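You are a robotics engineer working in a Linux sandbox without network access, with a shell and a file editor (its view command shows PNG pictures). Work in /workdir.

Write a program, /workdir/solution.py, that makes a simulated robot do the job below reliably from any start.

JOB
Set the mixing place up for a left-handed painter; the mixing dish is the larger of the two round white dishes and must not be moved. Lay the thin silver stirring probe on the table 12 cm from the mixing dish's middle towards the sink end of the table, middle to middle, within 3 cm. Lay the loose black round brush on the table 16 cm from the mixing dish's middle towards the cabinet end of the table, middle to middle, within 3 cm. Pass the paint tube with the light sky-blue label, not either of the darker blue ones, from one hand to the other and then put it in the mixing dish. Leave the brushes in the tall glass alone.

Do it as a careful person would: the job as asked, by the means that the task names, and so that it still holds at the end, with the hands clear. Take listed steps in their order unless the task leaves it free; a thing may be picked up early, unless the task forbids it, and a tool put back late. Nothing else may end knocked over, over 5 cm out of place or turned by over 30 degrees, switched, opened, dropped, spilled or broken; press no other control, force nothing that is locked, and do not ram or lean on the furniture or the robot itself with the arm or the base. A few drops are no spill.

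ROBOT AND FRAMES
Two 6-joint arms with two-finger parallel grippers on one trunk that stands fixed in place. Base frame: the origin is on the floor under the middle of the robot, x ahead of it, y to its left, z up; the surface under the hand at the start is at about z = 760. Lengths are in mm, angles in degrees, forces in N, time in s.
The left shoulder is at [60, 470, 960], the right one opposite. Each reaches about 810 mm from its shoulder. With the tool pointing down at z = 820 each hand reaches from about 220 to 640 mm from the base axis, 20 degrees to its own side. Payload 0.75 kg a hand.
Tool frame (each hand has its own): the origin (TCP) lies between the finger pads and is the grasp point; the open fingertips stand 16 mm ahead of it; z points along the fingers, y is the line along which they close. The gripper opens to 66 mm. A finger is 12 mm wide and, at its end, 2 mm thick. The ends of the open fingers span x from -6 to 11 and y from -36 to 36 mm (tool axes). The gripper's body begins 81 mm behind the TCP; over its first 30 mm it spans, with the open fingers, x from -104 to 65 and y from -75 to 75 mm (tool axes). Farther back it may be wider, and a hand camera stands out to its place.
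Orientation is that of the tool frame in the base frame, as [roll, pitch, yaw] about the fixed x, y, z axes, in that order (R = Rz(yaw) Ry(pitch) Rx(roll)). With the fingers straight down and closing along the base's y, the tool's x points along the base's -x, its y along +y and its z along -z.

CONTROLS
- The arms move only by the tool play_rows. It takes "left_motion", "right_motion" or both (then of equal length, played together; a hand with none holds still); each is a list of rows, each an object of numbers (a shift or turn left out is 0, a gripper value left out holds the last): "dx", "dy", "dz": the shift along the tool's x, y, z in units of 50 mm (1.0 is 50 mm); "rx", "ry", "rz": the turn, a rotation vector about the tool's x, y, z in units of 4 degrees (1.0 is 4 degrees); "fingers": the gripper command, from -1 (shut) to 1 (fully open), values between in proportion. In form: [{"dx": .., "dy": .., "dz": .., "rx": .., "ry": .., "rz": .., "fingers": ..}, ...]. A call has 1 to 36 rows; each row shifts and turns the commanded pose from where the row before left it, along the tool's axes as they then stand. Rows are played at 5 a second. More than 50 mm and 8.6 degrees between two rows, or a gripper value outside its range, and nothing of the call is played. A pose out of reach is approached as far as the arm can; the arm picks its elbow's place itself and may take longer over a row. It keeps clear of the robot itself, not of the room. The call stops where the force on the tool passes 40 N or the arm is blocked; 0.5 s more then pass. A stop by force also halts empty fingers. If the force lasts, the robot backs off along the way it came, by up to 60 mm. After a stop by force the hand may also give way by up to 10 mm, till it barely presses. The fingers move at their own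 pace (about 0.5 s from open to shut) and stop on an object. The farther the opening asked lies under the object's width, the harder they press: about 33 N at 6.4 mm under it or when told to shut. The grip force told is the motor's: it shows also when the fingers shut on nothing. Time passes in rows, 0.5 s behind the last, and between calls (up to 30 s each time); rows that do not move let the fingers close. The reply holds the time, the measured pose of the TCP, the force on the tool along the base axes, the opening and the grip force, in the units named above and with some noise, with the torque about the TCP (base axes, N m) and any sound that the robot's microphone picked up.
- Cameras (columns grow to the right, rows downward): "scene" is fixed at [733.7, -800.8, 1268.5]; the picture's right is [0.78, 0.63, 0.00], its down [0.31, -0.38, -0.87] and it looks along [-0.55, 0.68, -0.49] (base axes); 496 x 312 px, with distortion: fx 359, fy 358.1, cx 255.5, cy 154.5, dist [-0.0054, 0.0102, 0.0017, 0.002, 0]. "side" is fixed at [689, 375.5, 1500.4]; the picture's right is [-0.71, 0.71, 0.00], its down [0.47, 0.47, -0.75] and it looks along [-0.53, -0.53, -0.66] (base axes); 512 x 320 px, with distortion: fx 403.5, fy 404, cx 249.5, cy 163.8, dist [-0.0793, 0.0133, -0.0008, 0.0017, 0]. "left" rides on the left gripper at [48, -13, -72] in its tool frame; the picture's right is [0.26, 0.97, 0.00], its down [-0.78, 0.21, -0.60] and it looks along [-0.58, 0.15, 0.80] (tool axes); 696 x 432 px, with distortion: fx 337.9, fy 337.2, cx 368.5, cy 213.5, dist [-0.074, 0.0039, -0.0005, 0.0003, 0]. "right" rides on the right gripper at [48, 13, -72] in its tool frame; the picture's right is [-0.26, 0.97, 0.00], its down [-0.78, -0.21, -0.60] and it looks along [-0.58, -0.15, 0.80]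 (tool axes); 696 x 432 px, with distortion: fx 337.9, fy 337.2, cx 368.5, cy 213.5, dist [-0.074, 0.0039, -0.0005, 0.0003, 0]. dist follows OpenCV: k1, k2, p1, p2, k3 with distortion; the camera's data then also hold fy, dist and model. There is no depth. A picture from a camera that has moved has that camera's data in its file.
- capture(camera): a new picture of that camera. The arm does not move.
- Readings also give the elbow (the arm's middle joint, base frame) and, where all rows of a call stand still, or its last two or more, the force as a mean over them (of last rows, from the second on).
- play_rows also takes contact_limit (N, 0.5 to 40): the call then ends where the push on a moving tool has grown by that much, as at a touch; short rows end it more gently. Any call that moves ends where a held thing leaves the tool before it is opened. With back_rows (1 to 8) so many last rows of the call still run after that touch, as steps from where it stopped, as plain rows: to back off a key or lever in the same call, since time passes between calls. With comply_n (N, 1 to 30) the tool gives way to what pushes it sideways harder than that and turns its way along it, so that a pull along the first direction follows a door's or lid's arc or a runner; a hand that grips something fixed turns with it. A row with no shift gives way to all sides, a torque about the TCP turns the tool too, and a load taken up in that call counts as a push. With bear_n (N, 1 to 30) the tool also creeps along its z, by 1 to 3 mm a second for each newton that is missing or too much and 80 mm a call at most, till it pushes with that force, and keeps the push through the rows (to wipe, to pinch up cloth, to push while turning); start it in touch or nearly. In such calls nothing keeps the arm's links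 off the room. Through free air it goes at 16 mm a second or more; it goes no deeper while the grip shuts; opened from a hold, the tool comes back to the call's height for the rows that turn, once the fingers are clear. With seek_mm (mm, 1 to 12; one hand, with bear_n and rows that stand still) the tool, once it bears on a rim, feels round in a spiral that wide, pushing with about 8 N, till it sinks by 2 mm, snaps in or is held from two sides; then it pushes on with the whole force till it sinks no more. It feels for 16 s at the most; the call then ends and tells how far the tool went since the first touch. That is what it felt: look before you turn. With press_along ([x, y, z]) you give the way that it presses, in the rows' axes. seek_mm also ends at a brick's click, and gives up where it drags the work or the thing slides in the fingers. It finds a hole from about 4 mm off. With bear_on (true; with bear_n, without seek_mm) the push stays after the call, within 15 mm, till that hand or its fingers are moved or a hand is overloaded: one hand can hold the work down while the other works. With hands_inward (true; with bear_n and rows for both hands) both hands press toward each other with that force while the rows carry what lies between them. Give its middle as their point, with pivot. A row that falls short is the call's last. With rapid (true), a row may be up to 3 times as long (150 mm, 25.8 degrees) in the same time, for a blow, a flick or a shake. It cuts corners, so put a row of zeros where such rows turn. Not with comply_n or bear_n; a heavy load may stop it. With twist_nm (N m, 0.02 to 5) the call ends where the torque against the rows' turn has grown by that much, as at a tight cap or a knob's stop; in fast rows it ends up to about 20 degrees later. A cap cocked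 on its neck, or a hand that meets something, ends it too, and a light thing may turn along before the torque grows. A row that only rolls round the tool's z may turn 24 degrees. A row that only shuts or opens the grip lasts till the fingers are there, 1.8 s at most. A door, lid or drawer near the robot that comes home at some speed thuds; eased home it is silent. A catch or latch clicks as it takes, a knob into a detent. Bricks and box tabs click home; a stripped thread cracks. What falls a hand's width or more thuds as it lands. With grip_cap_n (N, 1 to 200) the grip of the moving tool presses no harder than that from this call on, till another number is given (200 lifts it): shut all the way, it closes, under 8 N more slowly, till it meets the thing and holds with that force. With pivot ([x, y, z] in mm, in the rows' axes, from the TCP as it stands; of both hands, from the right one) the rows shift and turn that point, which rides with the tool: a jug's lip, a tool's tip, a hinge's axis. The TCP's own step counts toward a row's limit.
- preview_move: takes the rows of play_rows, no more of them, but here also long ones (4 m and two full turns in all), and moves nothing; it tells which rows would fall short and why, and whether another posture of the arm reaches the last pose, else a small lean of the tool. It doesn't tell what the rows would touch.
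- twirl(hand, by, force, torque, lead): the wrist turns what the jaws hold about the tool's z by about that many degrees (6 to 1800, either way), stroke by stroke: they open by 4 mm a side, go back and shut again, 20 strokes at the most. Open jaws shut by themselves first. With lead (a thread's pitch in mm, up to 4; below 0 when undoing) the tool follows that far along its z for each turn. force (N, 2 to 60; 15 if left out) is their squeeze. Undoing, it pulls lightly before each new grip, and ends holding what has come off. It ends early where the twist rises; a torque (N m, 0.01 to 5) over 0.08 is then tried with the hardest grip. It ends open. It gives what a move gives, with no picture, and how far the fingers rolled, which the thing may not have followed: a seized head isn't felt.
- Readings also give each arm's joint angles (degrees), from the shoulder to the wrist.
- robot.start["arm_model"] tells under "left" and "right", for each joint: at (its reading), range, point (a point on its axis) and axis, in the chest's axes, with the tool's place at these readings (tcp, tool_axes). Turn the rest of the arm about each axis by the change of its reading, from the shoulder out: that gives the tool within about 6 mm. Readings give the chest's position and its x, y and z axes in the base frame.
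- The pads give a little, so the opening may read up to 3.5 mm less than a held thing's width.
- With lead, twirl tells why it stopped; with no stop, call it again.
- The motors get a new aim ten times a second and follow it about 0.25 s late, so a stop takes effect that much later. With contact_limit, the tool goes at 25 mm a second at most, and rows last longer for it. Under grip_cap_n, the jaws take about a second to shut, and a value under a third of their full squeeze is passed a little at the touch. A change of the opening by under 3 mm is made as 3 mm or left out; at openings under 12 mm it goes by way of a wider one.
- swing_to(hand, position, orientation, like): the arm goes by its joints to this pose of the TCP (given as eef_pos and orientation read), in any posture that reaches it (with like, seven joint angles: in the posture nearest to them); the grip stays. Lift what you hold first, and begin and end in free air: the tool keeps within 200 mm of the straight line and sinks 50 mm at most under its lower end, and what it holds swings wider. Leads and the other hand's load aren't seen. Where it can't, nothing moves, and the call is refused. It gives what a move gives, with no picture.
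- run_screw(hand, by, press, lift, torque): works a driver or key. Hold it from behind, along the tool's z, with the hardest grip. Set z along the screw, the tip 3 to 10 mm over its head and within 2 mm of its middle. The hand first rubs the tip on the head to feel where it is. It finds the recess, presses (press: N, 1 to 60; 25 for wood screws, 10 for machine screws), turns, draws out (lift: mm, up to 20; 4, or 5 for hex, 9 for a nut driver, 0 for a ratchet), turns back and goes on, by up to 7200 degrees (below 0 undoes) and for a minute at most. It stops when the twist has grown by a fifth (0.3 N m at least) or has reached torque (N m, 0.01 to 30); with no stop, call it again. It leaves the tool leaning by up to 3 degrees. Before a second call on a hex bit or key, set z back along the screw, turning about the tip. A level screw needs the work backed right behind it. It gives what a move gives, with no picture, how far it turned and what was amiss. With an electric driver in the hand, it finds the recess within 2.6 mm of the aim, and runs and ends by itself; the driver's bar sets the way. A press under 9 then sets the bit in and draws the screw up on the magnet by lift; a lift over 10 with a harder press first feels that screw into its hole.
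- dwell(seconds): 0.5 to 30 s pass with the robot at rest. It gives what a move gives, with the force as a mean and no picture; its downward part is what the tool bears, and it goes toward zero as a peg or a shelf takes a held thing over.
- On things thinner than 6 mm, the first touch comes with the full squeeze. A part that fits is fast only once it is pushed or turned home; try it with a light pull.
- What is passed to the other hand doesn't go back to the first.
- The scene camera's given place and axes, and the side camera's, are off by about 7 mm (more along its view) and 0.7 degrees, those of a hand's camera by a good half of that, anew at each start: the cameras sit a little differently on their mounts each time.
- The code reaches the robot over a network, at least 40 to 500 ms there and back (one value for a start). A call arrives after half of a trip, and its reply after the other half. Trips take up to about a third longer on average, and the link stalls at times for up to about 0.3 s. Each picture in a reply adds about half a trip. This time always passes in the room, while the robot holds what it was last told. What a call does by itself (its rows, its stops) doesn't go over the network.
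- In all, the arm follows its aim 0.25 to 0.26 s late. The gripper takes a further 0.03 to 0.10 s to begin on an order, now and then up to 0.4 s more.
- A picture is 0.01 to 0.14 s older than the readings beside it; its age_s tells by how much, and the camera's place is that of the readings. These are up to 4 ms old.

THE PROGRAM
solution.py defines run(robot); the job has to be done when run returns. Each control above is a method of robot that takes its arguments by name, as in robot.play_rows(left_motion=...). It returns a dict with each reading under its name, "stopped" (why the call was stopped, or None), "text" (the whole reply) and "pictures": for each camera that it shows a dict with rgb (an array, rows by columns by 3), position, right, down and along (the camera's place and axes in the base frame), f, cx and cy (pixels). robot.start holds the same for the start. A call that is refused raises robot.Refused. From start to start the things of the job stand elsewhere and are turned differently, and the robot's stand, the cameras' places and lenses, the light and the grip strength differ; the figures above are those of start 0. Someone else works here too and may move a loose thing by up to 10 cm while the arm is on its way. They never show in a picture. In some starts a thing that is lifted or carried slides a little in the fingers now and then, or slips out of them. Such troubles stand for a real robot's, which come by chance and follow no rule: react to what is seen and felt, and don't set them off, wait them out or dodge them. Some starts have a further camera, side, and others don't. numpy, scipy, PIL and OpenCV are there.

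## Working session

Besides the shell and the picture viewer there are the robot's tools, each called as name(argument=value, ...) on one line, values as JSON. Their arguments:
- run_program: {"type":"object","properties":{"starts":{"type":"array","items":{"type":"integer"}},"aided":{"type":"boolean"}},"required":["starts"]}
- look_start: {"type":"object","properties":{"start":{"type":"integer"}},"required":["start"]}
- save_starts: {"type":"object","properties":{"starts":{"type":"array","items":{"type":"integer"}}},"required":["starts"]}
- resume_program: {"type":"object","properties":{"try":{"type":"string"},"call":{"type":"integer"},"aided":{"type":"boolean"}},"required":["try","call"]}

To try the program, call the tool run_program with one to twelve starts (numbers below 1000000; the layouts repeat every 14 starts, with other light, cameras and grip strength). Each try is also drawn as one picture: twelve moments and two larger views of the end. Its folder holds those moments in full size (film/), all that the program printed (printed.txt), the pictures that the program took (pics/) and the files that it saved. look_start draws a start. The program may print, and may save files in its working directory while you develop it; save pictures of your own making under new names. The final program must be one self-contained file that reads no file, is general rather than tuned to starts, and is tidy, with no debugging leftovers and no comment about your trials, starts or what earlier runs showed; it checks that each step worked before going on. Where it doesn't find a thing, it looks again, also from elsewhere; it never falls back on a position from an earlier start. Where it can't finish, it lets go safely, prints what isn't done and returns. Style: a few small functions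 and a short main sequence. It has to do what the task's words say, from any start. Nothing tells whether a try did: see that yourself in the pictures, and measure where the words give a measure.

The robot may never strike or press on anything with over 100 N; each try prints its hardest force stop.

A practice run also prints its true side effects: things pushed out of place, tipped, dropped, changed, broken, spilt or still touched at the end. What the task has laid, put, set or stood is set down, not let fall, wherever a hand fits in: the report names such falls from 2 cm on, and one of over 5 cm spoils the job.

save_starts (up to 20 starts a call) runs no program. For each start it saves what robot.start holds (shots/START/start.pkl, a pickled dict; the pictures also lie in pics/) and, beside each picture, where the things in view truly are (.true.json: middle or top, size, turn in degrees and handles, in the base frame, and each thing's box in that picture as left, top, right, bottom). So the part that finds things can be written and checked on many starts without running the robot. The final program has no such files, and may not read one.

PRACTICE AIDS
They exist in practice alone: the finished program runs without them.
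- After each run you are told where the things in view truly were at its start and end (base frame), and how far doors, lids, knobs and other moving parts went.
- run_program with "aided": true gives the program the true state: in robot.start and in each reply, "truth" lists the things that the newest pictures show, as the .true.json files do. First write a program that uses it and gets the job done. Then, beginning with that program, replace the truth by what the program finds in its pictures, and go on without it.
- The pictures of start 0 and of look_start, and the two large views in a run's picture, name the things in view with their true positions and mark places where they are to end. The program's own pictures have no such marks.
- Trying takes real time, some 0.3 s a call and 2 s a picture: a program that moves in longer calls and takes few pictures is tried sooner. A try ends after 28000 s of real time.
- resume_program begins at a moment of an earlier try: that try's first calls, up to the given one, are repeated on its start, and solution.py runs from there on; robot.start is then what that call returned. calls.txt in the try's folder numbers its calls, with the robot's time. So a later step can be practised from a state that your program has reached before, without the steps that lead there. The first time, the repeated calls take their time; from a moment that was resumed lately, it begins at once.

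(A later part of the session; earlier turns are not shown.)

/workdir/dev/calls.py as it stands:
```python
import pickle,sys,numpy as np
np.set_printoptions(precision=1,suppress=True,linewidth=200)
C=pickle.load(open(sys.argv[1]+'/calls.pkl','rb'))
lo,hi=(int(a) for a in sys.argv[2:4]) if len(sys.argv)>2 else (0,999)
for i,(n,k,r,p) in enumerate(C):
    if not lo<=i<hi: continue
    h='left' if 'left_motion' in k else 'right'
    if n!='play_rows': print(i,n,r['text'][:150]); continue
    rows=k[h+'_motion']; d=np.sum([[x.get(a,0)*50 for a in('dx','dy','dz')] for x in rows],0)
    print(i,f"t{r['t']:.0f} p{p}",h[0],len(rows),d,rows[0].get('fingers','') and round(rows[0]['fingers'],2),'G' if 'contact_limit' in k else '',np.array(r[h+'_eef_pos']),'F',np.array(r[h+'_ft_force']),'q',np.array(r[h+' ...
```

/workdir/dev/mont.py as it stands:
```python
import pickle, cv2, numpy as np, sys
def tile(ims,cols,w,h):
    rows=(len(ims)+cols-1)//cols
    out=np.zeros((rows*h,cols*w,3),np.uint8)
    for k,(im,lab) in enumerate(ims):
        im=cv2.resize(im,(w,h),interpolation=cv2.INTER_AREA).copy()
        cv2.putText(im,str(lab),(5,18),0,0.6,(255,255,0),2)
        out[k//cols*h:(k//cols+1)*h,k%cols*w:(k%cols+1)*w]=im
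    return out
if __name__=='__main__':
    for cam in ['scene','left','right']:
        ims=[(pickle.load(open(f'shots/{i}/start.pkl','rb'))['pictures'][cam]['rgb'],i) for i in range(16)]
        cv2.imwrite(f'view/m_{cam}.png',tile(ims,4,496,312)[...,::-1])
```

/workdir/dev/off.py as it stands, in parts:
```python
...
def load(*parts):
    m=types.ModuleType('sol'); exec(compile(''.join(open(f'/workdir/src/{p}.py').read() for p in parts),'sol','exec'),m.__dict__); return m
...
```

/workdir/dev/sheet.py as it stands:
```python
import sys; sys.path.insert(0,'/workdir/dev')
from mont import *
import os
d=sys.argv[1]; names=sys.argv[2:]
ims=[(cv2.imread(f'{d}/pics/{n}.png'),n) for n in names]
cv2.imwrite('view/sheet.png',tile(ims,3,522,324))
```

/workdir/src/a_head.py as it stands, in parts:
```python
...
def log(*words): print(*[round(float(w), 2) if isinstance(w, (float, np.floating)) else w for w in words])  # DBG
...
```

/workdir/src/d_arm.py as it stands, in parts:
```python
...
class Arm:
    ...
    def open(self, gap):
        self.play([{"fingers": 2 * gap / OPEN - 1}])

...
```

run_program(starts=[29,37,38,35], aided=true)

```text
start 29: the program ran to its end; ended at 270 s after 181 calls; force stops 0; side effects: none; picture: runs/010_start29/film.png
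truly, at the start (base frame, mm): stirring probe middle [423.0, -211.0, 764.0], turned 0.0 degrees; painting table middle [600.0, -450.0, 380.0], turned -90.0 degrees; round brush middle [431.0, -389.0, 764.0], turned 0.0 degrees; cerulean blue tube middle [406.0, -281.0, 768.0], turned 106.0 degrees; mixing dish middle [429.0, -56.0, 773.0], turned -90.0 degrees; cerulean blue tube cap middle [370.0, -292.0, 770.0], turned 106.0 degrees; quinacridone gold half pan middle [548.0, -390.0, 765.0], turned 12.0 degrees; quinacridone burnt orange half pan middle [564.0, -375.0, 765.0], turned -56.0 degrees; arylide yellow deep half pan middle [567.0, -333.0, 765.0], turned 4.0 degrees; quinacridone red half pan middle [566.0, -401.0, 765.0], turned -98.0 degrees; naphthol red half pan middle [558.0, -420.0, 765.0], turned -92.0 degrees; alizarin crimson half pan middle [558.0, -441.0, 765.0], turned -91.0 degrees; ultramarine blue half pan middle [557.0, -468.0, 765.0], turned -84.0 degrees; french ultramarine half pan middle [553.0, -492.0, 765.0], turned -84.0 degrees; quinacridone burnt orange tube middle [617.0, -378.0, 768.0], turned -97.0 degrees; quinacridone red tube middle [614.0, -400.0, 768.0], turned -97.0 degrees
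truly, at the end (base frame, mm): stirring probe middle [430.0, 64.0, 763.0], turned 0.0 degrees; painting table middle [600.0, -450.0, 380.0], turned -90.0 degrees; round brush middle [431.0, -218.0, 764.0], turned 1.0 degrees; cerulean blue tube middle [429.0, -52.0, 777.0], turned 35.0 degrees; mixing dish middle [429.0, -56.0, 773.0], turned -90.0 degrees; quinacridone gold half pan middle [548.0, -390.0, 765.0], turned 12.0 degrees; arylide yellow deep half pan middle [567.0, -333.0, 765.0], turned 4.0 degrees; sponge middle [570.0, 447.0, 926.0]; quinacridone burnt orange half pan middle [564.0, -375.0, 765.0], turned -56.0 degrees; quinacridone red half pan middle [566.0, -401.0, 765.0], turned -98.0 degrees; naphthol red half pan middle [558.0, -420.0, 765.0], turned -92.0 degrees; alizarin crimson half pan middle [558.0, -441.0, 765.0], turned -91.0 degrees; ultramarine blue half pan middle [557.0, -468.0, 765.0], turned -84.0 degrees; quinacridone burnt orange tube middle [617.0, -378.0, 768.0], turned -97.0 degrees; arylide yellow deep tube middle [624.0, -337.0, 768.0], turned -105.0 degrees; french ultramarine half pan middle [553.0, -492.0, 765.0], turned -84.0 degrees
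truly, parts that move: fan speed dial turns from 0 (shut) to 120 (open) degrees: 0 at the start, 0 to 0 on the way, 0 at the end; mister button slides from 0 (shut) to 6 (open) mm: -0 at the start, -0 to -0 on the way, -0 at the end
89 1.0
dish left [432.4 -53.7] 0.89 1.0
carry right [422.3  58.3] 0 14 17.13
gap right 5.2
dish left [432.  -53.6] 0.9 1.0
dish left [432.3 -53.3] 0.89 1.0
stirring probe: the mixing dish is not to be seen
carry right [340.  30.] 0 0 4.47
gap right 5.2
   approach right [1.9 0.4 0.7] [ -9.6 -16.7   3.4]
   eased [2.4 1.2 1.2] [ -9.2 -15.3   2.3]
locate stirring probe [344.   30.3] 2.11 0.1 1.0
== rod stirring probe [-84.7 -34.4]
pick left stirring probe (-10, 0, 0, 0) 0.0
close [-0.3  0.5] -0.21 0.21 0.76
   approach left [-0.5 -0.6  3.3] [-2.   1.3  8.8]
   eased [-0.5 -0.5  3.2] [ 0.8 -1.6  2.8]
gap 5.8 32.8
gap left 5.8
carry left [428.7  64.7] 0 0 0.0
gap left 5.8
dish right [429.5 -57.4] 0.11 1.0
   approach left [ 4.3 -1.9  3.5] [ 3.  -0.7  4.4]
   eased [ 2.6 -0.9  2.6] [-8.5 10.8  1.6]
locate stirring probe [431.8  63.7] -0.01 0.07 1.0
== rod stirring probe [2.3 1.1]
locate round brush [ 429.1 -389. ] -0.01 0.13 1.0
== rod round brush [  -0.3 -171.7]
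pick right round brush (5, 0, 0, 0) 0.0
close [-1.   0.3] -0.43 0.14 0.7
   approach right [0.1 1.4 3.1] [ 1.9 -0.2 17.4]
   eased [-0.   1.3  3.2] [-2.4 -0.2  7.9]
gap 6.4 33.2
gap right 6.4
carry right [ 429.5 -217.4] 0 0 0.0
gap right 6.4
dish left [429.5 -54.9] 0.17 1.0
   approach right [2.3 1.9 3.1] [2.6 1.9 5.1]
   eased [1.1 0.8 2.2] [-0.4  0.2  0.7]
locate round brush [ 431.5 -218.5] 0.06 0.14 1.0
== rod round brush [ 1.9 -3.5]
locate sky-blue tube [ 403.9 -282.1] -163.12 0.07 1.0
pick right sky-blue tube (16, 180, 0, 0) 0.0
close [0.6 0.5] -0.7 0.13 1.0
   approach right [ 1.5 -0.1 -0.3] [0.5 1.2 8.2]
   eased [ 1.5 -0.2 -0.3] [0.7 1.5 3.6]
gap 18.8 32.5
gap right 18.8
meeting 290 -50 0 12 25 (16, 180, 0, 0)
gap right 18.6
held [287.3 -48.5 924.9] [-0.  -0.2 -1. ]
   approach left [ 0.  -0.8 -1.3] [-5.6 12.1  4.2]
   eased [ 0.2 -1.2 -1.5] [-4.2  4.4  2.7]
gap left 19.4
gap left 19.4
carry left [429.5 -54.9] -54.86 0 0.0
gap left 19.4
dish right [429.3 -58.8] 0.23 1.0
   approach left [ 2.5 -1.3 12.3] [-4.7  4.8  4.9]
   approach left [ 1.9 -1.   0.6] [-3.3  3.3  4.4]
   eased [ 1.9 -0.8 -0. ] [-9.7 10.3  3.7]
locate mixing dish [429.3 -56.9] 146.51 0.07 1.0
== tube sky 354.91
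goes [2, 1, 1]
locate stirring probe [431.8  63.7] -0.01 0.08 1.0
== rod stirring probe [2.5 0.6]
locate round brush [ 431.4 -218.5] -0.0 0.13 1.0
== rod round brush [ 2.1 -1.5]
locate mixing dish [429.4 -57. ] 142.85 0.08 1.0
== tube sky 353.0
goes [0, 0, 0]
The mixing place is set up.
cpu 89 pics 48 calls 133 t 270.0

start 37: the program ran to its end; ended at 405 s after 240 calls; force stops 0; side effects: none; picture: runs/010_start37/film.png
truly, at the start (base frame, mm): stirring probe middle [471.0, -238.0, 764.0], turned 0.0 degrees; painting table middle [600.0, -500.0, 380.0], turned -90.0 degrees; round brush middle [423.0, -471.0, 764.0], turned 0.0 degrees; cerulean blue tube middle [228.0, -363.0, 768.0], turned 123.0 degrees; mixing dish middle [371.0, -80.0, 773.0], turned -90.0 degrees; cerulean blue tube cap middle [197.0, -383.0, 770.0], turned 123.0 degrees; quinacridone gold half pan middle [548.0, -440.0, 765.0], turned 12.0 degrees; quinacridone burnt orange half pan middle [564.0, -425.0, 765.0], turned -55.0 degrees; arylide yellow deep half pan middle [567.0, -383.0, 765.0], turned 4.0 degrees; naphthol red half pan middle [558.0, -470.0, 765.0], turned -92.0 degrees; quinacridone red half pan middle [566.0, -450.0, 765.0], turned -98.0 degrees; alizarin crimson half pan middle [558.0, -491.0, 765.0], turned -91.0 degrees; mister button middle [695.0, 190.0, 871.0], slid to -0.0 (shut 0.0, open 6.0); ultramarine blue half pan middle [557.0, -518.0, 765.0], turned -84.0 degrees; mister pump head middle [695.0, 190.0, 813.0], turned -90.0 degrees; french ultramarine half pan middle [553.0, -542.0, 765.0], turned -84.0 degrees
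truly, at the end (base frame, mm): stirring probe middle [368.0, 42.0, 763.0], turned 1.0 degrees; painting table middle [600.0, -500.0, 380.0], turned -90.0 degrees; round brush middle [369.0, -243.0, 764.0], turned 0.0 degrees; cerulean blue tube middle [228.0, -363.0, 768.0], turned 123.0 degrees; mixing dish middle [371.0, -80.0, 773.0], turned -90.0 degrees; cerulean blue tube cap middle [197.0, -383.0, 770.0], turned 123.0 degrees; sponge middle [570.0, 397.0, 926.0]; quinacridone gold half pan middle [548.0, -440.0, 765.0], turned 12.0 degrees; arylide yellow deep half pan middle [567.0, -383.0, 765.0], turned 4.0 degrees; quinacridone burnt orange half pan middle [564.0, -425.0, 765.0], turned -55.0 degrees; quinacridone red half pan middle [566.0, -450.0, 765.0], turned -98.0 degrees; naphthol red half pan middle [558.0, -470.0, 765.0], turned -92.0 degrees; alizarin crimson half pan middle [558.0, -491.0, 765.0], turned -91.0 degrees; ultramarine blue half pan middle [557.0, -518.0, 765.0], turned -84.0 degrees; french ultramarine half pan middle [553.0, -542.0, 765.0], turned -84.0 degrees; arylide yellow deep tube middle [624.0, -386.0, 768.0], turned -105.0 degrees
truly, parts that move: mister button slides from 0 (shut) to 6 (open) mm: -0 at the start, -0 to -0 on the way, -0 at the end; fan speed dial turns from 0 (shut) to 120 (open) degrees: 0 at the start, 0 to 0 on the way, 0 at the end
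d round brush [  48.2 -229.6]
pick right round brush (5, 0, 0, 0) 0.0
close [ 1. -0.] 0.55 0.1 0.7
   approach right [ 1.4 -1.   2.9] [-1.5 -0.9 11.1]
   eased [ 1.4 -1.   3. ] [-4.5 -0.6  2.8]
gap 6.2 28.8
gap right 6.2
carry right [ 369.8 -244.5] 0 0 0.0
gap right 6.2
dish left [369.7 -81.5] 0.19 1.0
   approach right [-2.3 -0.8 -0.9] [-1.3  0.2  5.1]
   eased [-2.3 -0.9 -1. ] [-0.2  1.1  6.9]
locate round brush [ 366.1 -246.4] -0.14 0.13 1.0
== rod round brush [-3.5 -4.9]
sky-blue tube: the right hand does not get to [ -69. -500.  929.]
sky-blue tube: the right hand does not get to [ -69. -500.  929.]
sky-blue tube: the right hand does not get to [ -69. -500.  929.]
sky-blue tube: the right hand does not get to [ -69. -500.  929.]
sky-blue tube: the right hand does not get to [ -69. -500.  929.]
sky-blue tube: the right hand does not get to [ -69. -500.  929.]
sky-blue tube: the right hand does not get to [ -69. -500.  929.]
sky-blue tube: the right hand does not get to [ -69. -500.  929.]
goes [3, 1, 8]
locate stirring probe [367.2  37.9] -0.05 0.07 1.0
== rod stirring probe [-2.5 -0.6]
locate round brush [ 366.1 -246.4] -0.09 0.12 1.0
== rod round brush [-3.5 -4.9]
sky-blue tube: the right hand does not get to [ -69. -500.  929.]
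sky-blue tube: the right hand does not get to [ -69. -500.  929.]
sky-blue tube: the right hand does not get to [ -69. -500.  929.]
sky-blue tube: the right hand does not get to [ -69. -500.  929.]
sky-blue tube: the right hand does not get to [ -69. -500.  929.]
sky-blue tube: the right hand does not get to [ -69. -500.  929.]
sky-blue tube: the right hand does not get to [ -69. -500.  929.]
sky-blue tube: the right hand does not get to [ -69. -500.  929.]
goes [0, 0, 8]
locate stirring probe [367.   37.9] 0.0 0.08 1.0
== rod stirring probe [-2.6 -0.6]
locate round brush [ 366.2 -246.4] -0.01 0.12 1.0
== rod round brush [-3.4 -4.9]
sky-blue tube: the right hand does not get to [ -69. -500.  929.]
sky-blue tube: the right hand does not get to [ -69. -500.  929.]
sky-blue tube: the right hand does not get to [ -69. -500.  929.]
sky-blue tube: the right hand does not get to [ -69. -500.  929.]
sky-blue tube: the right hand does not get to [ -69. -500.  929.]
sky-blue tube: the right hand does not get to [ -69. -500.  929.]
sky-blue tube: the right hand does not get to [ -69. -500.  929.]
sky-blue tube: the right hand does not get to [ -69. -500.  929.]
goes [0, 0, 8]
Not in place: sky-blue tube
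cpu 85 pics 40 calls 200 t 404.4

start 38: the program ran to its end; ended at 1922 s after 661 calls; force stops 0; side effects: mixing dish was pushed out of place; picture: runs/010_start38/film.png
truly, at the start (base frame, mm): stirring probe middle [335.0, -187.0, 764.0], turned 0.0 degrees; painting table middle [600.0, -500.0, 380.0], turned -90.0 degrees; round brush middle [335.0, -280.0, 764.0], turned 0.0 degrees; cerulean blue tube middle [228.0, -332.0, 768.0], turned 47.0 degrees; mixing dish middle [315.0, 18.0, 773.0], turned -90.0 degrees; cerulean blue tube cap middle [201.0, -307.0, 770.0], turned 47.0 degrees; quinacridone gold half pan middle [548.0, -440.0, 765.0], turned 12.0 degrees; arylide yellow deep half pan middle [567.0, -383.0, 765.0], turned 4.0 degrees; quinacridone burnt orange half pan middle [564.0, -425.0, 765.0], turned -55.0 degrees; quinacridone red half pan middle [566.0, -450.0, 765.0], turned -98.0 degrees; naphthol red half pan middle [558.0, -470.0, 765.0], turned -92.0 degrees; alizarin crimson half pan middle [558.0, -491.0, 765.0], turned -91.0 degrees; ultramarine blue half pan middle [557.0, -518.0, 765.0], turned -84.0 degrees; arylide yellow deep tube middle [624.0, -386.0, 768.0], turned -105.0 degrees; quinacridone burnt orange tube middle [617.0, -428.0, 768.0], turned -97.0 degrees; quinacridone red tube middle [614.0, -450.0, 768.0], turned -97.0 degrees
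truly, at the end (base frame, mm): stirring probe middle [374.0, -99.0, 786.0], turned -1.0 degrees; painting table middle [600.0, -500.0, 380.0], turned -90.0 degrees; round brush middle [335.0, -280.0, 764.0], turned 0.0 degrees; cerulean blue tube middle [335.0, -110.0, 784.0], turned -173.0 degrees; mixing dish middle [338.0, -108.0, 773.0], turned -109.0 degrees; quinacridone gold half pan middle [548.0, -440.0, 765.0], turned 12.0 degrees; arylide yellow deep half pan middle [567.0, -383.0, 765.0], turned 4.0 degrees; quinacridone burnt orange half pan middle [564.0, -425.0, 765.0], turned -55.0 degrees; naphthol red half pan middle [558.0, -470.0, 765.0], turned -92.0 degrees; quinacridone red half pan middle [566.0, -450.0, 765.0], turned -98.0 degrees; cerulean blue tube cap middle [332.0, -75.0, 797.0], turned -173.0 degrees; sponge middle [570.0, 397.0, 926.0]; alizarin crimson half pan middle [558.0, -491.0, 765.0], turned -91.0 degrees; ultramarine blue half pan middle [557.0, -518.0, 765.0], turned -84.0 degrees; french ultramarine half pan middle [553.0, -542.0, 765.0], turned -84.0 degrees; quinacridone gold tube middle [534.0, -594.0, 766.0], turned 3.0 degrees
truly, parts that move: mister button slides from 0 (shut) to 6 (open) mm: -0 at the start, -0 to -0 on the way, -0 at the end; fan speed dial turns from 0 (shut) to 120 (open) degrees: 0 at the start, 0 to 0 on the way, 0 at the end
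  2.7 -0.7]
mount right [-6.7 -0.2  7.3]
survey mixing dish (array([ 337., -109.]), 0) [0.14, 0.14, 0.96, 0.96]
survey stirring probe None [0.44, 0.46, 0.47, 0.49, 0.44, 0.57]
survey round brush (array([ 333.8, -280.1]), 0) [0.28, 0.59, 0.88, 0.9]
survey sky-blue tube None [0.99, 1.01, 0.87, 0.97, 0.87, 0.92]
stirring probe: the left hand cannot reach [310 -50 900]
mount left [ 4.1  2.7 -0.7]
mount right [-6.7 -0.2  7.3]
survey mixing dish (array([ 337. , -108.6]), -2) [0.14, 0.14, 1.0, 1.0]
survey stirring probe None [0.43, 0.46, 0.47, 0.5, 0.47, 0.53]
survey round brush (array([ 333.6, -280. ]), 0) [0.28, 0.59, 0.9, 0.9]
survey sky-blue tube None [1.03, 1.04, 0.89, 0.95, 0.99, 0.78]
stirring probe: the left hand cannot reach [310 -50 900]
mount left [ 4.1  2.7 -0.7]
mount right [-6.7 -0.2  7.3]
survey mixing dish (array([ 337. , -108.9]), 0) [0.13, 0.13, 0.93, 0.93]
survey stirring probe None [0.43, 0.45, 0.43, 0.46, 0.49]
survey round brush (array([ 334.1, -280.1]), 0) [0.28, 0.59, 0.88, 0.91]
survey sky-blue tube None [0.9, 1.01, 0.9, 0.77, 0.95, 0.87]
stirring probe: the left hand cannot reach [310 -50 900]
mount left [ 4.1  2.7 -0.7]
mount right [-6.7 -0.2  7.3]
survey mixing dish (array([ 337., -109.]), 0) [0.13, 0.13]
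survey stirring probe None [0.43, 0.46, 0.46, 0.54, 0.45, 0.44]
survey round brush (array([ 334.3, -279.5]), 0) [0.23, 0.54, 0.9, 0.93]
survey sky-blue tube None [1.06, 1.05, 0.94, 1.01, 0.94, 1.03]
stirring probe: the left hand cannot reach [310 -50 900]
mount left [ 4.1  2.7 -0.7]
mount right [-6.7 -0.2  7.3]
survey mixing dish (array([ 337. , -108.9]), 0) [0.13, 0.13, 1.03, 1.03]
survey stirring probe None [0.43, 0.45, 0.43, 0.43, 0.46, 0.53]
survey round brush (array([ 334.3, -280.1]), 0) [0.32, 0.59, 0.9, 0.93]
survey sky-blue tube None [1.06, 1.05, 0.96, 1.0, 1.0, 1.07]
stirring probe: the left hand cannot reach [310 -50 900]
mount left [ 4.1  2.7 -0.7]
mount right [-6.7 -0.2  7.3]
survey mixing dish (array([ 337. , -108.8]), 0) [0.14, 0.14, 0.99, 0.99]
survey stirring probe None [0.43, 0.45, 0.43, 0.43, 0.47, 0.5]
survey round brush (array([ 334.1, -280. ]), 0) [0.3, 0.6, 0.89, 0.89]
survey sky-blue tube None [1.02, 1.03, 0.87, 0.95, 0.99, 0.96]
stirring probe: the left hand cannot reach [310 -50 900]
locate round brush [ 335.1 -280. ] -0.0 0.11 1.0
== rod round brush [ -1.9 -11.1]
locate mixing dish [ 337.  -108.8] 0.0 0.09 1.0
== tube sky 296.29
goes [8, 0, 0]
Not in place: stirring probe
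cpu 1608 pics 280 calls 381 t 1922.4

start 35: the program ran to its end; ended at 1515 s after 719 calls; force stops 0; side effects: none; picture: runs/010_start35/film.png
truly, at the start (base frame, mm): stirring probe middle [475.0, -252.0, 764.0], turned 0.0 degrees; painting table middle [650.0, -550.0, 380.0], turned -90.0 degrees; round brush middle [355.0, -450.0, 764.0], turned 0.0 degrees; cerulean blue tube middle [259.0, -383.0, 768.0], turned 79.0 degrees; mixing dish middle [464.0, -80.0, 773.0], turned -90.0 degrees; cerulean blue tube cap middle [223.0, -375.0, 770.0], turned 79.0 degrees; quinacridone gold half pan middle [598.0, -490.0, 765.0], turned 12.0 degrees; arylide yellow deep half pan middle [617.0, -433.0, 765.0], turned 4.0 degrees; quinacridone burnt orange half pan middle [614.0, -475.0, 765.0], turned -56.0 degrees; naphthol red half pan middle [608.0, -520.0, 765.0], turned -92.0 degrees; quinacridone red half pan middle [616.0, -501.0, 765.0], turned -98.0 degrees; alizarin crimson half pan middle [608.0, -541.0, 765.0], turned -91.0 degrees; sponge middle [620.0, 347.0, 926.0]; mister button middle [745.0, 140.0, 871.0], slid to -0.0 (shut 0.0, open 6.0); ultramarine blue half pan middle [607.0, -568.0, 765.0], turned -84.0 degrees; mister pump head middle [745.0, 140.0, 813.0], turned -90.0 degrees
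truly, at the end (base frame, mm): stirring probe middle [458.0, 43.0, 763.0], turned 0.0 degrees; painting table middle [650.0, -550.0, 380.0], turned -90.0 degrees; round brush middle [463.0, -242.0, 764.0], turned 0.0 degrees; cerulean blue tube middle [462.0, -77.0, 777.0], turned -142.0 degrees; mixing dish middle [461.0, -76.0, 773.0], turned -90.0 degrees; sponge middle [620.0, 347.0, 926.0]; arylide yellow deep half pan middle [617.0, -433.0, 765.0], turned 4.0 degrees; quinacridone gold half pan middle [598.0, -490.0, 765.0], turned 12.0 degrees; quinacridone burnt orange half pan middle [614.0, -475.0, 765.0], turned -56.0 degrees; quinacridone red half pan middle [616.0, -501.0, 765.0], turned -98.0 degrees; naphthol red half pan middle [608.0, -520.0, 765.0], turned -92.0 degrees; arylide yellow deep tube middle [674.0, -437.0, 768.0], turned -105.0 degrees; alizarin crimson half pan middle [608.0, -541.0, 765.0], turned -91.0 degrees; quinacridone burnt orange tube middle [667.0, -478.0, 768.0], turned -97.0 degrees; quinacridone red tube middle [664.0, -500.0, 768.0], turned -97.0 degrees; cerulean blue tube cap middle [439.0, -48.0, 779.0], turned -142.0 degrees
truly, parts that move: mister button slides from 0 (shut) to 6 (open) mm: -0 at the start, -0 to -0 on the way, -0 at the end; fan speed dial turns from 0 (shut) to 120 (open) degrees: 0 at the start, 0 to 0 on the way, 0 at the end
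9.5] 0 14 21.73
gap right 5.5
dish left [461.6 -75.8] 0.77 1.0
dish left [461.6 -75.9] 0.78 1.0
stirring probe: the mixing dish is not to be seen
carry right [370.   0.] 0 0 4.09
gap right 5.5
   approach right [ 1.5  1.6 14.3] [ -8.7 -13.5   4.1]
   approach right [-0.3  0.2 -0.8] [-10.5 -17.4   4.3]
   eased [-0.1  0.4 -0.8] [-12.6 -20.1   3.7]
locate stirring probe [368.6  -1. ] 0.01 0.08 1.0
== rod stirring probe [-90.  -41.8]
pick right stirring probe (-22, 0, 0, 0) 1.06
close [-1.   0.7] 0.3 0.35 0.85
   approach right [ 0.1 -0.7  2.6] [ 0.2  0.4 10.9]
   eased [ 0.1 -0.7  2.6] [-0.6 -1.2  6.4]
gap 5.8 33.3
gap right 5.8
carry right [447.3  29.5] 0 14 21.73
gap right 5.8
dish left [461.5 -75.7] 0.77 1.0
dish left [461.7 -75.7] 0.77 1.0
carry right [447.3  29.5] 0 14 21.73
gap right 5.8
dish left [462.2 -75.8] 0.78 1.0
dish left [462.3 -75.8] 0.78 1.0
carry right [447.3  29.5] 0 14 21.73
gap right 5.8
dish left [462.  -75.7] 0.79 1.0
dish left [462.  -75.6] 0.81 1.0
stirring probe: the mixing dish is not to be seen
carry right [370.   0.] 0 0 4.04
gap right 5.8
stopped right stopped in row 5 (right hand): the force on the tool changed by as much as was asked; the commanded pose now lies on the row's line, as far along as the tool got [348.5  -2.6 787.6]
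   approach right [-3.  -2.6  9.6] [-4.6 -9.2 -2.7]
   approach right [1.5 3.4 9.8] [4.1 6.9 3.9]
   eased [1.1 2.5 9.2] [ 0.7  1.6 -2.1]
locate stirring probe [371.    0.9] 0.26 0.09 1.0
== rod stirring probe [-87.6 -39.9]
pick left stirring probe (-22, 0, 0, 0) 1.23
close [-1.   0.1] -0.33 0.23 0.81
stopped left stopped in row 6 (left hand): the force on the tool changed by as much as was asked; the commanded pose now lies on the row's line, as far along as the tool got [350.7  -0.2 776.7]
   approach left [-1.8 -1.1  2.2] [-0.6  2.   1.8]
gap 5.8 32.8
gap left 5.8
carry left [458.6  40.8] 0 0 3.26
gap left 5.8
dish right [459.4 -80.1] 0.11 1.0
   approach left [-1.2 -0.6  2.7] [ 2.3 -1.6  5.5]
   eased [-1.4 -0.6  2.3] [ 2.4 -2.   2.1]
locate round brush [ 460.8 -244.3] 0.0 0.18 1.0
== rod round brush [ 1.5 -4.2]
locate mixing dish [458.7 -79.3] 157.81 0.07 1.0
== tube sky 155.5
goes [8, 0, 0]
locate stirring probe [458.6  39.8] -0.92 0.06 1.0
== rod stirring probe [-0.1 -0.8]
locate round brush [ 460.8 -244.3] 0.0 0.18 1.0
== rod round brush [ 2.1 -4.9]
locate mixing dish [458.7 -79.5] 162.73 0.07 1.0
== tube sky 156.32
goes [0, 0, 0]
The mixing place is set up.
cpu 740 pics 231 calls 488 t 1515.3
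```

```bash
cd /workdir; head -90 runs/010_start38/printed.txt | cut -c1-230
```

```text
mount left [ 4.1  2.7 -0.7]
mount right [-6.7 -0.2  7.3]
survey mixing dish (array([311.8,  18.6]), -176) [0.15, 0.15, 1.04, 1.04, 1.02, 1.02]
survey stirring probe (array([ 333.9, -187.5]), 0) [0.1, 0.23, 0.29, 0.1, 0.42, 0.44]
survey round brush (array([ 333.5, -280.2]), 0) [0.28, 0.58, 1.05, 0.9]
survey sky-blue tube None [1.07, 1.05, 0.99, 1.0]
locate stirring probe [ 333.9 -187.5] 0.02 0.12 1.0
== rod stirring probe [  22.1 -326.1]
pick right stirring probe (-46, 0, 0, 0) 2.0
close [ 0.1 -0. ] -0.02 0.16 1.0
   approach right [1.6 1.5 3.4] [ 0.1  1.2 16.3]
   eased [1.5 1.5 3.4] [0.6 3.8 2.5]
gap 5.0 29.9
gap right 5.0
carry right [311.8 122.6] 0 14 21.72
gap right 5.0
dish left [316.2  20. ] 0.66 1.0
dish left [316.3  20. ] 0.66 1.0
carry right [311.8 122.6] 0 14 21.72
gap right 5.0
dish left [316.1  20. ] 0.66 1.0
dish left [316.4  20. ] 0.66 1.0
carry right [311.8 122.6] 0 14 21.72
gap right 5.0
dish left [316.4  19.8] 0.66 1.0
dish left [316.5  19.8] 0.66 1.0
stirring probe: the mixing dish is not to be seen
carry right [370. -90.] 0 0 11.58
gap right 5.0
   approach right [3.  0.7 9.3] [-10.1 -13.8  15.8]
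   approach right [4.6 3.6 9. ] [-4.2 -8.9 23.1]
   eased [4.8 4.  9. ] [-1.7 -5.1 15.1]
locate stirring probe [350.6 -82.8] 5.99 0.62 0.98
  find None [(0.09, 0.08), (0.09, 0.08), (0.07, 0.09), (0.31, 0.09), (0.01, 0.08), (0.03, 0.09)]
locate stirring probe [336.2 -81. ] 43.0 0.61 1.0
  find None [(0.1, 0.08), (0.12, 0.08), (0.09, 0.08), (0.1, 0.08), (0.08, 0.08), (0.09, 0.08)]
locate stirring probe [374.4 -84. ] 0.04 0.76 1.0
  find None [(0.11, 0.08), (0.1, 0.08), (0.09, 0.08), (0.11, 0.08), (0.08, 0.08), (0.09, 0.09)]
locate stirring probe [374.8 -84. ] 0.02 0.76 1.0
  find None [(0.5, 0.0), (0.02, 0.09), (0.5, 0.0), (0.0, 0.04), (0.5, 0.0), (0.5, 0.0)]
locate stirring probe [ 349.  -106.1] 22.68 0.57 1.0
  find None [(0.5, 0.0), (0.02, 0.09), (0.5, 0.0), (0.0, 0.04), (0.5, 0.0), (0.5, 0.0)]
mount left [ 4.1  2.7 -0.7]
mount right [-6.7 -0.2  7.3]
survey mixing dish (array([ 330.8, -107.4]), -173) [0.06, 0.06, 0.98, 0.98]
survey stirring probe None [0.43, 0.45, 0.46, 0.48, 0.44, 0.43]
survey round brush (array([ 334.4, -280.5]), 0) [0.29, 0.59, 0.89, 0.9]
survey sky-blue tube (array([ 226.2, -331.5]), 139) [0.25, 0.73, 1.01, 1.03, 0.89, 0.98]
stirring probe: the left hand cannot reach [310 -50 900]
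mount left [ 4.1  2.7 -0.7]
mount right [-6.7 -0.2  7.3]
survey mixing dish (array([ 330.8, -107.9]), 3) [0.05, 0.05, 1.01, 1.01]
survey stirring probe None [0.43, 0.46, 0.46, 0.48, 0.45, 0.44]
survey round brush (array([ 333.5, -279.8]), 0) [0.27, 0.58, 0.9, 0.9]
survey sky-blue tube (array([ 226.1, -331.7]), 139) [0.22, 0.71, 1.04, 1.04, 0.92, 0.96]
stirring probe: the left hand cannot reach [310 -50 900]
mount left [ 4.1  2.7 -0.7]
mount right [-6.7 -0.2  7.3]
survey mixing dish (array([ 331. , -107.7]), 0) [0.04, 0.04, 0.93, 0.93, 0.87, 0.87]
survey stirring probe None [0.43, 0.46, 0.45, 0.44, 0.43]
survey round brush (array([ 333.5, -280. ]), 0) [0.3, 0.59, 0.88, 0.9]
survey sky-blue tube (array([ 226.1, -331.8]), 139) [0.21, 0.71, 0.86, 1.01, 0.86, 0.97]
stirring probe: the left hand cannot reach [310 -50 900]
mount left [ 4.1  2.7 -0.7]
mount right [-6.7 -0.2  7.3]
survey mixing dish (array([ 330.6, -107.9]), 0) [0.05, 0.05, 1.02, 1.02]
survey stirring probe None [0.43, 0.46, 0.46, 0.48, 0.47, 0.53]
survey round brush (array([ 333.4, -279.9]), 0) [0.3, 0.59, 0.9, 0.92]
survey sky-blue tube (array([ 225.8, -331.5]), 139) [0.25, 0.72, 1.05, 1.05, 0.94, 0.98]
stirring probe: the left hand cannot reach [310 -50 900]
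mount left [ 4.1  2.7 -0.7]
mount right [-6.7 -0.2  7.3]
survey mixing dish (array([ 330.4, -107.8]), 3) [0.05, 0.05, 1.01, 1.01]
survey stirring probe None [0.43, 0.46, 0.46, 0.49, 0.48, 0.55]
survey round brush (array([ 333. , -279.6]), 0) [0.27, 0.59, 0.9, 0.91]
survey sky-blue tube (array([ 225.6, -331.2]), 139) [0.23, 0.72, 1.04, 1.04, 0.92, 0.97]
stirring probe: the left hand cannot reach [310 -50 900]
mount left [ 4.1  2.7 -0.7]
mount right [-6.7 -0.2  7.3]
survey mixing dish (array([ 330.3, -107.7]), -2) [0.05, 0.05, 0.94, 0.94, 0.87, 0.87]
survey stirring probe None [0.43, 0.45, 0.46, 0.49, 0.44]
survey round brush (array([ 333.1, -279.6]), 0) [0.28, 0.6, 0.88, 0.9]
survey sky-blue tube (array([ 225.7, -331.4]), 139) [0.23, 0.72, 0.88, 1.01, 0.86, 0.97]
stirring probe: the left hand cannot reach [310 -50 900]
mount left [ 4.1  2.7 -0.7]
mount right [-6.7 -0.2  7.3]
survey mixing dish (array([ 330.1, -107.9]), 0) [0.05, 0.05, 1.03, 1.03]
survey stirring probe None [0.43, 0.45, 0.46, 0.49, 0.44, 0.43]
survey round brush (array([ 333. , -279.5]), 0) [0.22, 0.54, 0.9, 0.93]
survey sky-blue tube (array([ 226. , -331.7]), 139) [0.19, 0.71, 1.06, 1.05, 0.96, 0.99]
```

View /workdir/runs/010_start38/film.png

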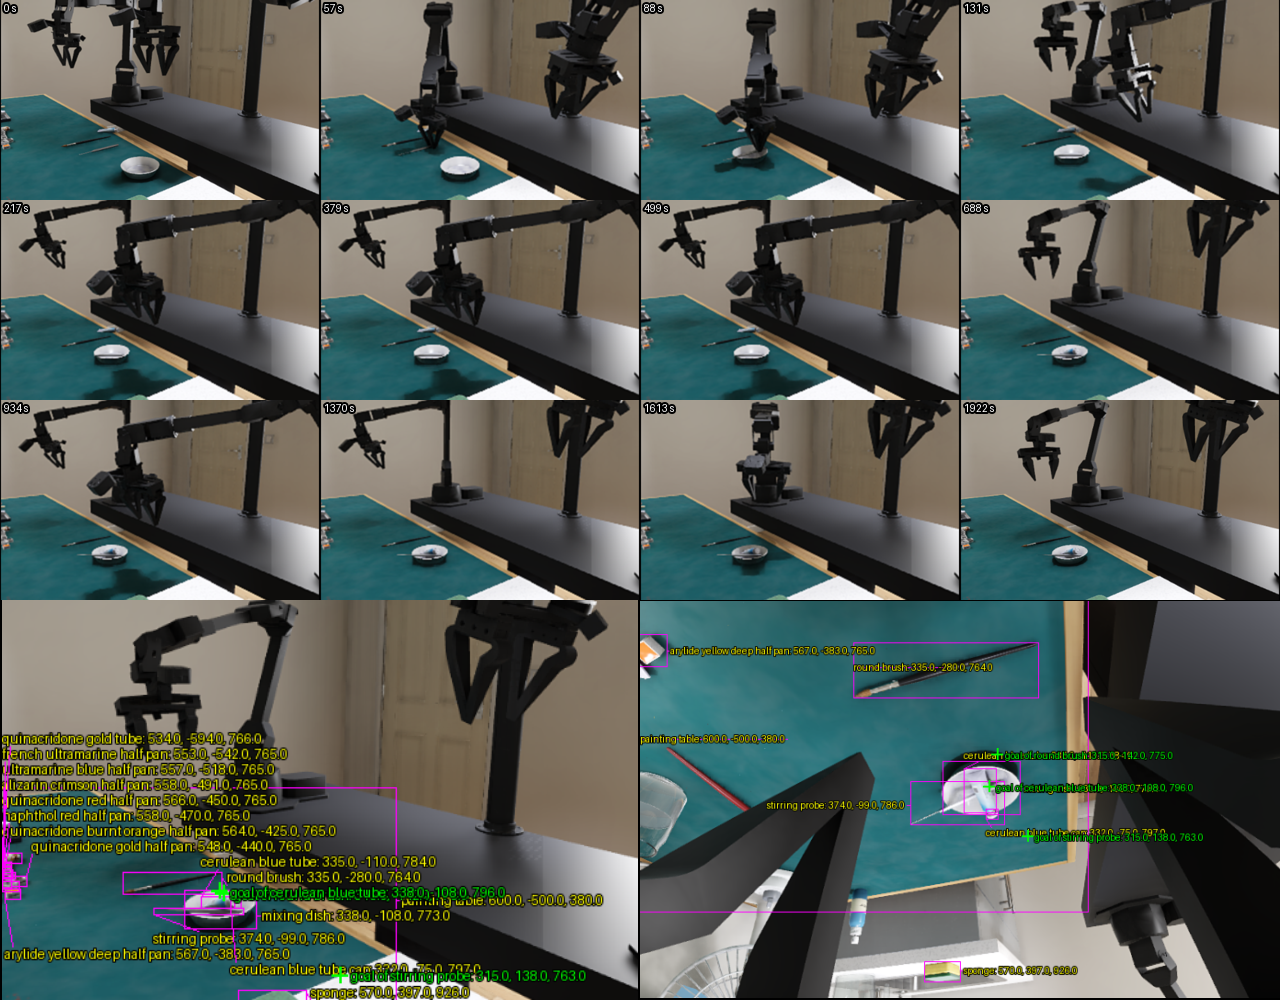

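```bash
cd /workdir && python dev/calls.py runs/010_start38 18 46; python - <<'E'
import pickle,numpy as np
L=pickle.load(open('/workdir/runs/010_start38/log.pkl','rb'))
for i,r in enumerate(L[:30]):
    T={t['name']:t for t in r.get('truth',[])} if isinstance(r.get('truth'),list) else r.get('truth')
    if i==0: print(type(r.get('truth')), list(r.keys()))
    try: print(i,list(r['pictures']),{n:(T[n]['centre'],T[n].get('tilt')) for n in('mixing dish','stirring probe') if n in T})
    except Exception as e: print(i,e,str(r.get('truth'))[:200])
E
```

```text
18 t57 p12 r 6 [-1.7 -1.3 28.8]  G [ 294.6 -189.7  776.1] F [ 0.1  1.2 16.3] q [ 24.2 117.   38.9] 30.0 
19 t57 p12 r 1 [-0.   0.  -5.4]   [ 294.5 -189.7  776.1] F [0.6 3.8 2.5] q [ 24.2 117.   38.9] 30.0 
20 t58 p12 r 1 [0 0 0] -1.0  [ 294.2 -190.3  776.1] F [-0.4  0.7  3.1] q [ 24.2 117.   39.1] 5.0 
21 t60 p12 r 2 [  1.7   0.9 -43.8]   [ 288.  -197.   806.5] F [-1.3 -2.4 -9.9] q [ 19.7 116.6  46.4] 5.0 
22 t60 p12 r 1 [ -4.3   7.3 -13.8]   [ 293.3 -190.3  820.3] F [ 1.4  1.5 -8.2] q [ 17.9 115.8  46.8] 5.0 
23 t63 p13 r 9 [ 39.1 301.9  37.4]   [280.  117.8 836.1] F [-12.5 -30.6  -0.1] q [56.1 43.4 66.4] 5.0 
24 t64 p13 r 1 [ 4.8 -6.3 17. ]   [274.4 117.  818.9] F [-12.4 -28.8   1.9] q [58.1 42.7 66.7] 5.0 
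25 t88 p22 r 7 [ -65.7 -203.6  -30.3]   [322.6 -90.6 802. ] F [11.4 16.3 -4.7] q [35.1 89.4 57.6] 5.0 
26 t89 p22 r 1 [ -4.2  -2.  -15.5]   [328.  -93.1 817.1] F [11.4 15.4 -6. ] q [32.8 90.2 57.5] 5.0 
27 t90 p23 r 1 [-0.2 -0.1 13.8]   [329.4 -91.8 812.7] F [ 6.8 10.7  0.6] q [32.7 91.3 55.1] 5.0 
28 t91 p23 r 1 [ 1.4 -1.6  9.4]   [328.1 -93.4 810.2] F [ -8.9 -11.1   2.4] q [33.  91.3 55.4] 5.0 
29 t92 p23 r 1 [0.2 0.2 7. ]   [327.7 -94.8 802.5] F [-10.4 -13.3   2.4] q [34.2 91.  55.5] 5.0 
30 t94 p23 r 6 [-1.1  1.2 27.2]  G [331.  -92.4 784.8] F [-10.1 -13.8  15.8] q [36.5 90.7 53. ] 5.0 
31 t94 p23 r 2 [ 2.6 -1.3  9.5]  G [332.8 -89.6 784.5] F [-4.2 -8.9 23.1] q [36.6 90.7 52. ] 5.0 
32 t95 p23 r 1 [-0.1  0.1 -7. ]   [333.  -89.2 784.5] F [-1.7 -5.1 15.1] q [36.6 90.6 52. ] 5.0 
33 t96 p23 r 1 [0 0 0] -0.48  [331.3 -90.  779.9] F [ 4.5  4.2 11.2] q [37.1 90.7 51.8] 17.1 
34 t97 p23 r 2 [  1.3   1.  -39.3]   [323.  -98.3 793. ] F [-1.7 -2.9 -9.3] q [35.7 90.3 57.1] 17.1 
35 t98 p23 r 2 [ -6.    8.6 -26.7]   [330.2 -90.9 819.3] F [ 1.5  0.  -7.4] q [32.6 89.9 57.2] 17.1 
36 t100 p23 r 1 [0 0 0] 1.0  [330.4 -89.6 820.7] F [ 4.8  7.5 -6.1] q [32.5 89.9 57. ] 66.1 
37 t100 p23 r 2 [  1.2   1.1 -36.4]   [329.6 -89.4 855.5] F [-1.2 -0.9 -8.9] q [29.  88.4 61.8] 66.1 
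38 t102 p23 r 3 [  9.4  20.7 -79.2]   [333.4 -68.4 953.8] F [-14.9 -17.7  -3.9] q [35.2 60.4 95.6] 66.1 
39 t106 p24 r 4 [62.6 82.6 66.9]   [262.2  19.4 908.2] F [1.9 4.9 6. ] q [37.2 63.5 77.7] 66.1 
40 t110 p25 r 5 [ -72.5 -176.1  -35.3]   [ 331.3 -157.2  919.4] F [13.8 13.4 -2.9] q [25.4 84.4 86.7] 66.1 
41 t114 p26 r 3 [93.2 82.5 19.5]   [242.2 -79.1 937. ] F [-0.9 -2.8 -5.6] q [24.8 81.8 86.2] 66.1 
42 t118 p27 r 4 [-140.9   12.5  -30.8]   [381.  -66.7 939.1] F [-16.5 -17.9  -3.9] q [37.3 57.9 88.8] 66.1 
43 t123 p28 r 12 [ 207.8  -76.5 -115.8]   [ 268.3 -295.7 1021.1] F [10.7  7.4  2.5] q [-22.4 122.3  72.5] 66.1 
44 t127 p28 l 13 [-138.4  -89.2   73.4]   [299.6 111.5 957.4] F [-10.4  12.3  -4. ] q [22.3 80.2 87.2] 66.1 
45 t128 p29 l 3 [  15.9 -110.    34.7]   [281.5   2.  926.7] F [-9.7 19.6 -3. ] q [37.3 59.8 85.6] 66.1 
<class 'list'> ['stopped', 'text', 't', 'left_eef_pos', 'left_orientation', 'left_ft_force', 'left_wrist_torque', 'left_finger_gap', 'left_finger_force', 'left_joint angles', 'left_elbow', 'right_eef_pos', 'right_orientation', 'right_ft_force', 'right_wrist_torque', 'right_finger_gap', 'right_finger_force', 'right_joint angles', 'right_elbow', 'chest position', 'chest axes', 'truth', 'pictures', 'arm_model']
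0 ['scene', 'right', 'left', 'side'] {'mixing dish': ([315.0, 18.0, 773.0], 0), 'stirring probe': ([335.0, -187.0, 764.0], 0)}
1 ['left'] {'mixing dish': ([315.0, 18.0, 773.0], 0), 'stirring probe': ([335.0, -187.0, 764.0], 0)}
2 ['left'] {'mixing dish': ([315.0, 18.0, 773.0], 0), 'stirring probe': ([335.0, -187.0, 764.0], 0)}
3 ['left'] {'mixing dish': ([315.0, 18.0, 773.0], 0), 'stirring probe': ([335.0, -187.0, 764.0], 0)}
4 ['left'] {'mixing dish': ([315.0, 18.0, 773.0], 0), 'stirring probe': ([335.0, -187.0, 764.0], 0)}
5 ['right'] {'mixing dish': ([315.0, 18.0, 773.0], 0), 'stirring probe': ([335.0, -187.0, 764.0], 0)}
6 ['right'] {'mixing dish': ([315.0, 18.0, 773.0], 0), 'stirring probe': ([335.0, -187.0, 764.0], 0)}
7 ['right'] {'mixing dish': ([315.0, 18.0, 773.0], 0), 'stirring probe': ([335.0, -187.0, 764.0], 0)}
8 ['right'] {'mixing dish': ([315.0, 18.0, 773.0], 0), 'stirring probe': ([335.0, -187.0, 764.0], 0)}
9 ['right'] {'mixing dish': ([315.0, 18.0, 773.0], 0), 'stirring probe': ([335.0, -187.0, 764.0], 0)}
10 ['right'] {'mixing dish': ([315.0, 18.0, 773.0], 0), 'stirring probe': ([335.0, -187.0, 764.0], 0)}
11 ['right'] {'mixing dish': ([315.0, 18.0, 773.0], 0), 'stirring probe': ([335.0, -187.0, 764.0], 0)}
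12 ['right'] {'mixing dish': ([315.0, 18.0, 773.0], 0), 'stirring probe': ([335.0, -188.0, 809.0], 0)}
13 ['right'] {'mixing dish': ([315.0, 18.0, 773.0], 0), 'stirring probe': ([313.0, 123.0, 808.0], 14)}
14 ['left'] {'mixing dish': ([315.0, 18.0, 773.0], 0), 'stirring probe': ([313.0, 123.0, 807.0], 14)}
15 ['left'] {'mixing dish': ([315.0, 18.0, 773.0], 0), 'stirring probe': ([313.0, 124.0, 807.0], 14)}
16 ['right'] {'mixing dish': ([315.0, 18.0, 773.0], 0), 'stirring probe': ([313.0, 124.0, 807.0], 14)}
17 ['left'] {'mixing dish': ([315.0, 18.0, 773.0], 0), 'stirring probe': ([313.0, 124.0, 807.0], 14)}
18 ['left'] {'mixing dish': ([315.0, 18.0, 773.0], 0), 'stirring probe': ([312.0, 124.0, 807.0], 14)}
19 ['right'] {'mixing dish': ([315.0, 18.0, 773.0], 0), 'stirring probe': ([312.0, 124.0, 807.0], 14)}
20 ['left'] {'mixing dish': ([315.0, 18.0, 773.0], 0), 'stirring probe': ([312.0, 124.0, 807.0], 14)}
21 ['left'] {'mixing dish': ([315.0, 18.0, 773.0], 0), 'stirring probe': ([312.0, 124.0, 806.0], 14)}
22 ['right'] {'mixing dish': ([337.0, -109.0, 773.0], 0), 'stirring probe': ([369.0, -90.0, 806.0], 1)}
23 ['right'] {'mixing dish': ([332.0, -108.0, 773.0], 0), 'stirring probe': ([367.0, -92.0, 786.0], 35)}
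24 ['right'] {'mixing dish': ([332.0, -108.0, 773.0], 0), 'stirring probe': ([367.0, -92.0, 786.0], 35)}
25 ['right'] {'mixing dish': ([332.0, -108.0, 773.0], 0), 'stirring probe': ([367.0, -92.0, 786.0], 35)}
26 ['right'] {'mixing dish': ([332.0, -108.0, 773.0], 0), 'stirring probe': ([367.0, -92.0, 786.0], 35)}
27 ['right'] {'mixing dish': ([332.0, -108.0, 773.0], 0), 'stirring probe': ([367.0, -92.0, 786.0], 35)}
28 ['left'] {'mixing dish': ([332.0, -108.0, 773.0], 0), 'stirring probe': ([367.0, -92.0, 786.0], 35)}
29 ['left'] {'mixing dish': ([332.0, -108.0, 773.0], 0), 'stirring probe': ([367.0, -92.0, 786.0], 35)}
```

```bash
cd /workdir && grep -v "^ \|^gap\|^dish\|^carry" runs/010_start37/printed.txt | head -30 | cut -c1-200; grep -h "preview" runs/010_start*/printed.txt | cut -c1-600 | head -5; grep -n "tube" runs/010_start38/printed.txt | grep -v survey | head; grep -n "tube\|meeting\|held" runs/010_start35/printed.txt | grep -v survey | head -20; ls runs/010_start38/pics | sed -n 9,28p | grep png | tr '\n' ' '; python dev/sheet.py runs/010_start38 $(ls runs/010_start38/pics | grep png | sed -n 9,14p | sed 's/.png//')
```

```text
mount left [-0.  -0.9  7.4]
mount right [-2.3 -5.3  2.4]
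survey mixing dish (array([368.1, -83.2]), 175) [0.06, 0.06, 0.49, 0.49]
survey stirring probe (array([ 467.5, -243. ]), 0) [0.06, 0.15, 0.17, 0.06, 0.06, 0.16]
survey round brush (array([ 417. , -474.8]), 0) [0.12, 0.49, 1.05, 0.9, 1.05, 0.87]
survey sky-blue tube (array([ 221.8, -366.9]), -148) [0.39, 0.75, 1.02, 1.05, 0.99, 1.02]
locate stirring probe [ 467.3 -242.5] -0.52 0.1 1.0
== rod stirring probe [  99.2 -279.3]
pick right stirring probe (-10, 0, 0, 0) 0.0
close [-2.  0.] 0.51 0.16 0.75
stirring probe: the mixing dish is not to be seen
locate stirring probe [281.1  29.3] 61.0 0.12 1.0
== rod stirring probe [-87.   -7.5]
pick left stirring probe (-10, 180, 0, 0) 0.0
close [-27. -44.] -0.28 0.26 0.85
stirring probe: the stirring probe is no longer where it was
locate stirring probe [254.1 -13.9] 60.81 0.15 0.86
== rod stirring probe [-113.9  -50.7]
pick left stirring probe (-10, 180, 0, 0) 0.0
close [-0.5 -1.1] 0.14 0.29 0.73
locate stirring probe [367.1  37.9] -0.04 0.08 1.0
== rod stirring probe [-2.8  2.3]
locate round brush [ 418.  -474.1] -0.55 0.14 1.0
== rod round brush [  48.2 -229.6]
pick right round brush (5, 0, 0, 0) 0.0
close [ 1. -0.] 0.55 0.1 0.7
locate round brush [ 366.1 -246.4] -0.14 0.13 1.0
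== rod round brush [-3.5 -4.9]
sky-blue tube: the right hand does not get to [ -69. -500.  929.]
sky-blue tube: the right hand does not get to [ -69. -500.  929.]
preview [ 217.5 -322.9  776. ] right hand would fall short: row 3, 4 (row 3: the arm would meet the robot's body; short by 12.0 mm and 1.0 degrees; no clear posture reaches the last pose from here; it does with the tool turned by [-20.0, 22.0, 0.0] degrees about the base axes)
94:locate sky-blue tube [ 226.7 -331.3] 137.4 0.23 1.0
96:pick right sky-blue tube (-18, 180, 0, 0) 0.5
116:sky-blue tube: something lies where the sky-blue tube should go
122:== tube sky 0.0
123:locate sky-blue tube [403.5 -31.4] 161.75 0.37 1.0
125:pick left sky-blue tube (16, 180, 12, 0) 6.14
137:== tube sky 320.28
198:== tube sky 297.11
259:== tube sky 296.29
224:locate sky-blue tube [ 256.1 -382.9] 169.63 0.16 1.0
225:pick right sky-blue tube (-18, 180, 0, 0) 0.5
231:meeting 330 -90 0 24 39 (-18, 180, 0, 0)
233:held [332.8 -91.5 925.2] [0.  0.4 0.9]
244:== tube sky 153.0
440:== tube sky 155.5
447:== tube sky 156.32
002_left.png 004_left.png 006_left.png 009_left.png 013_right.png 015_right.png 017_right.png 019_right.png 022_right.png 026_right.png 
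```

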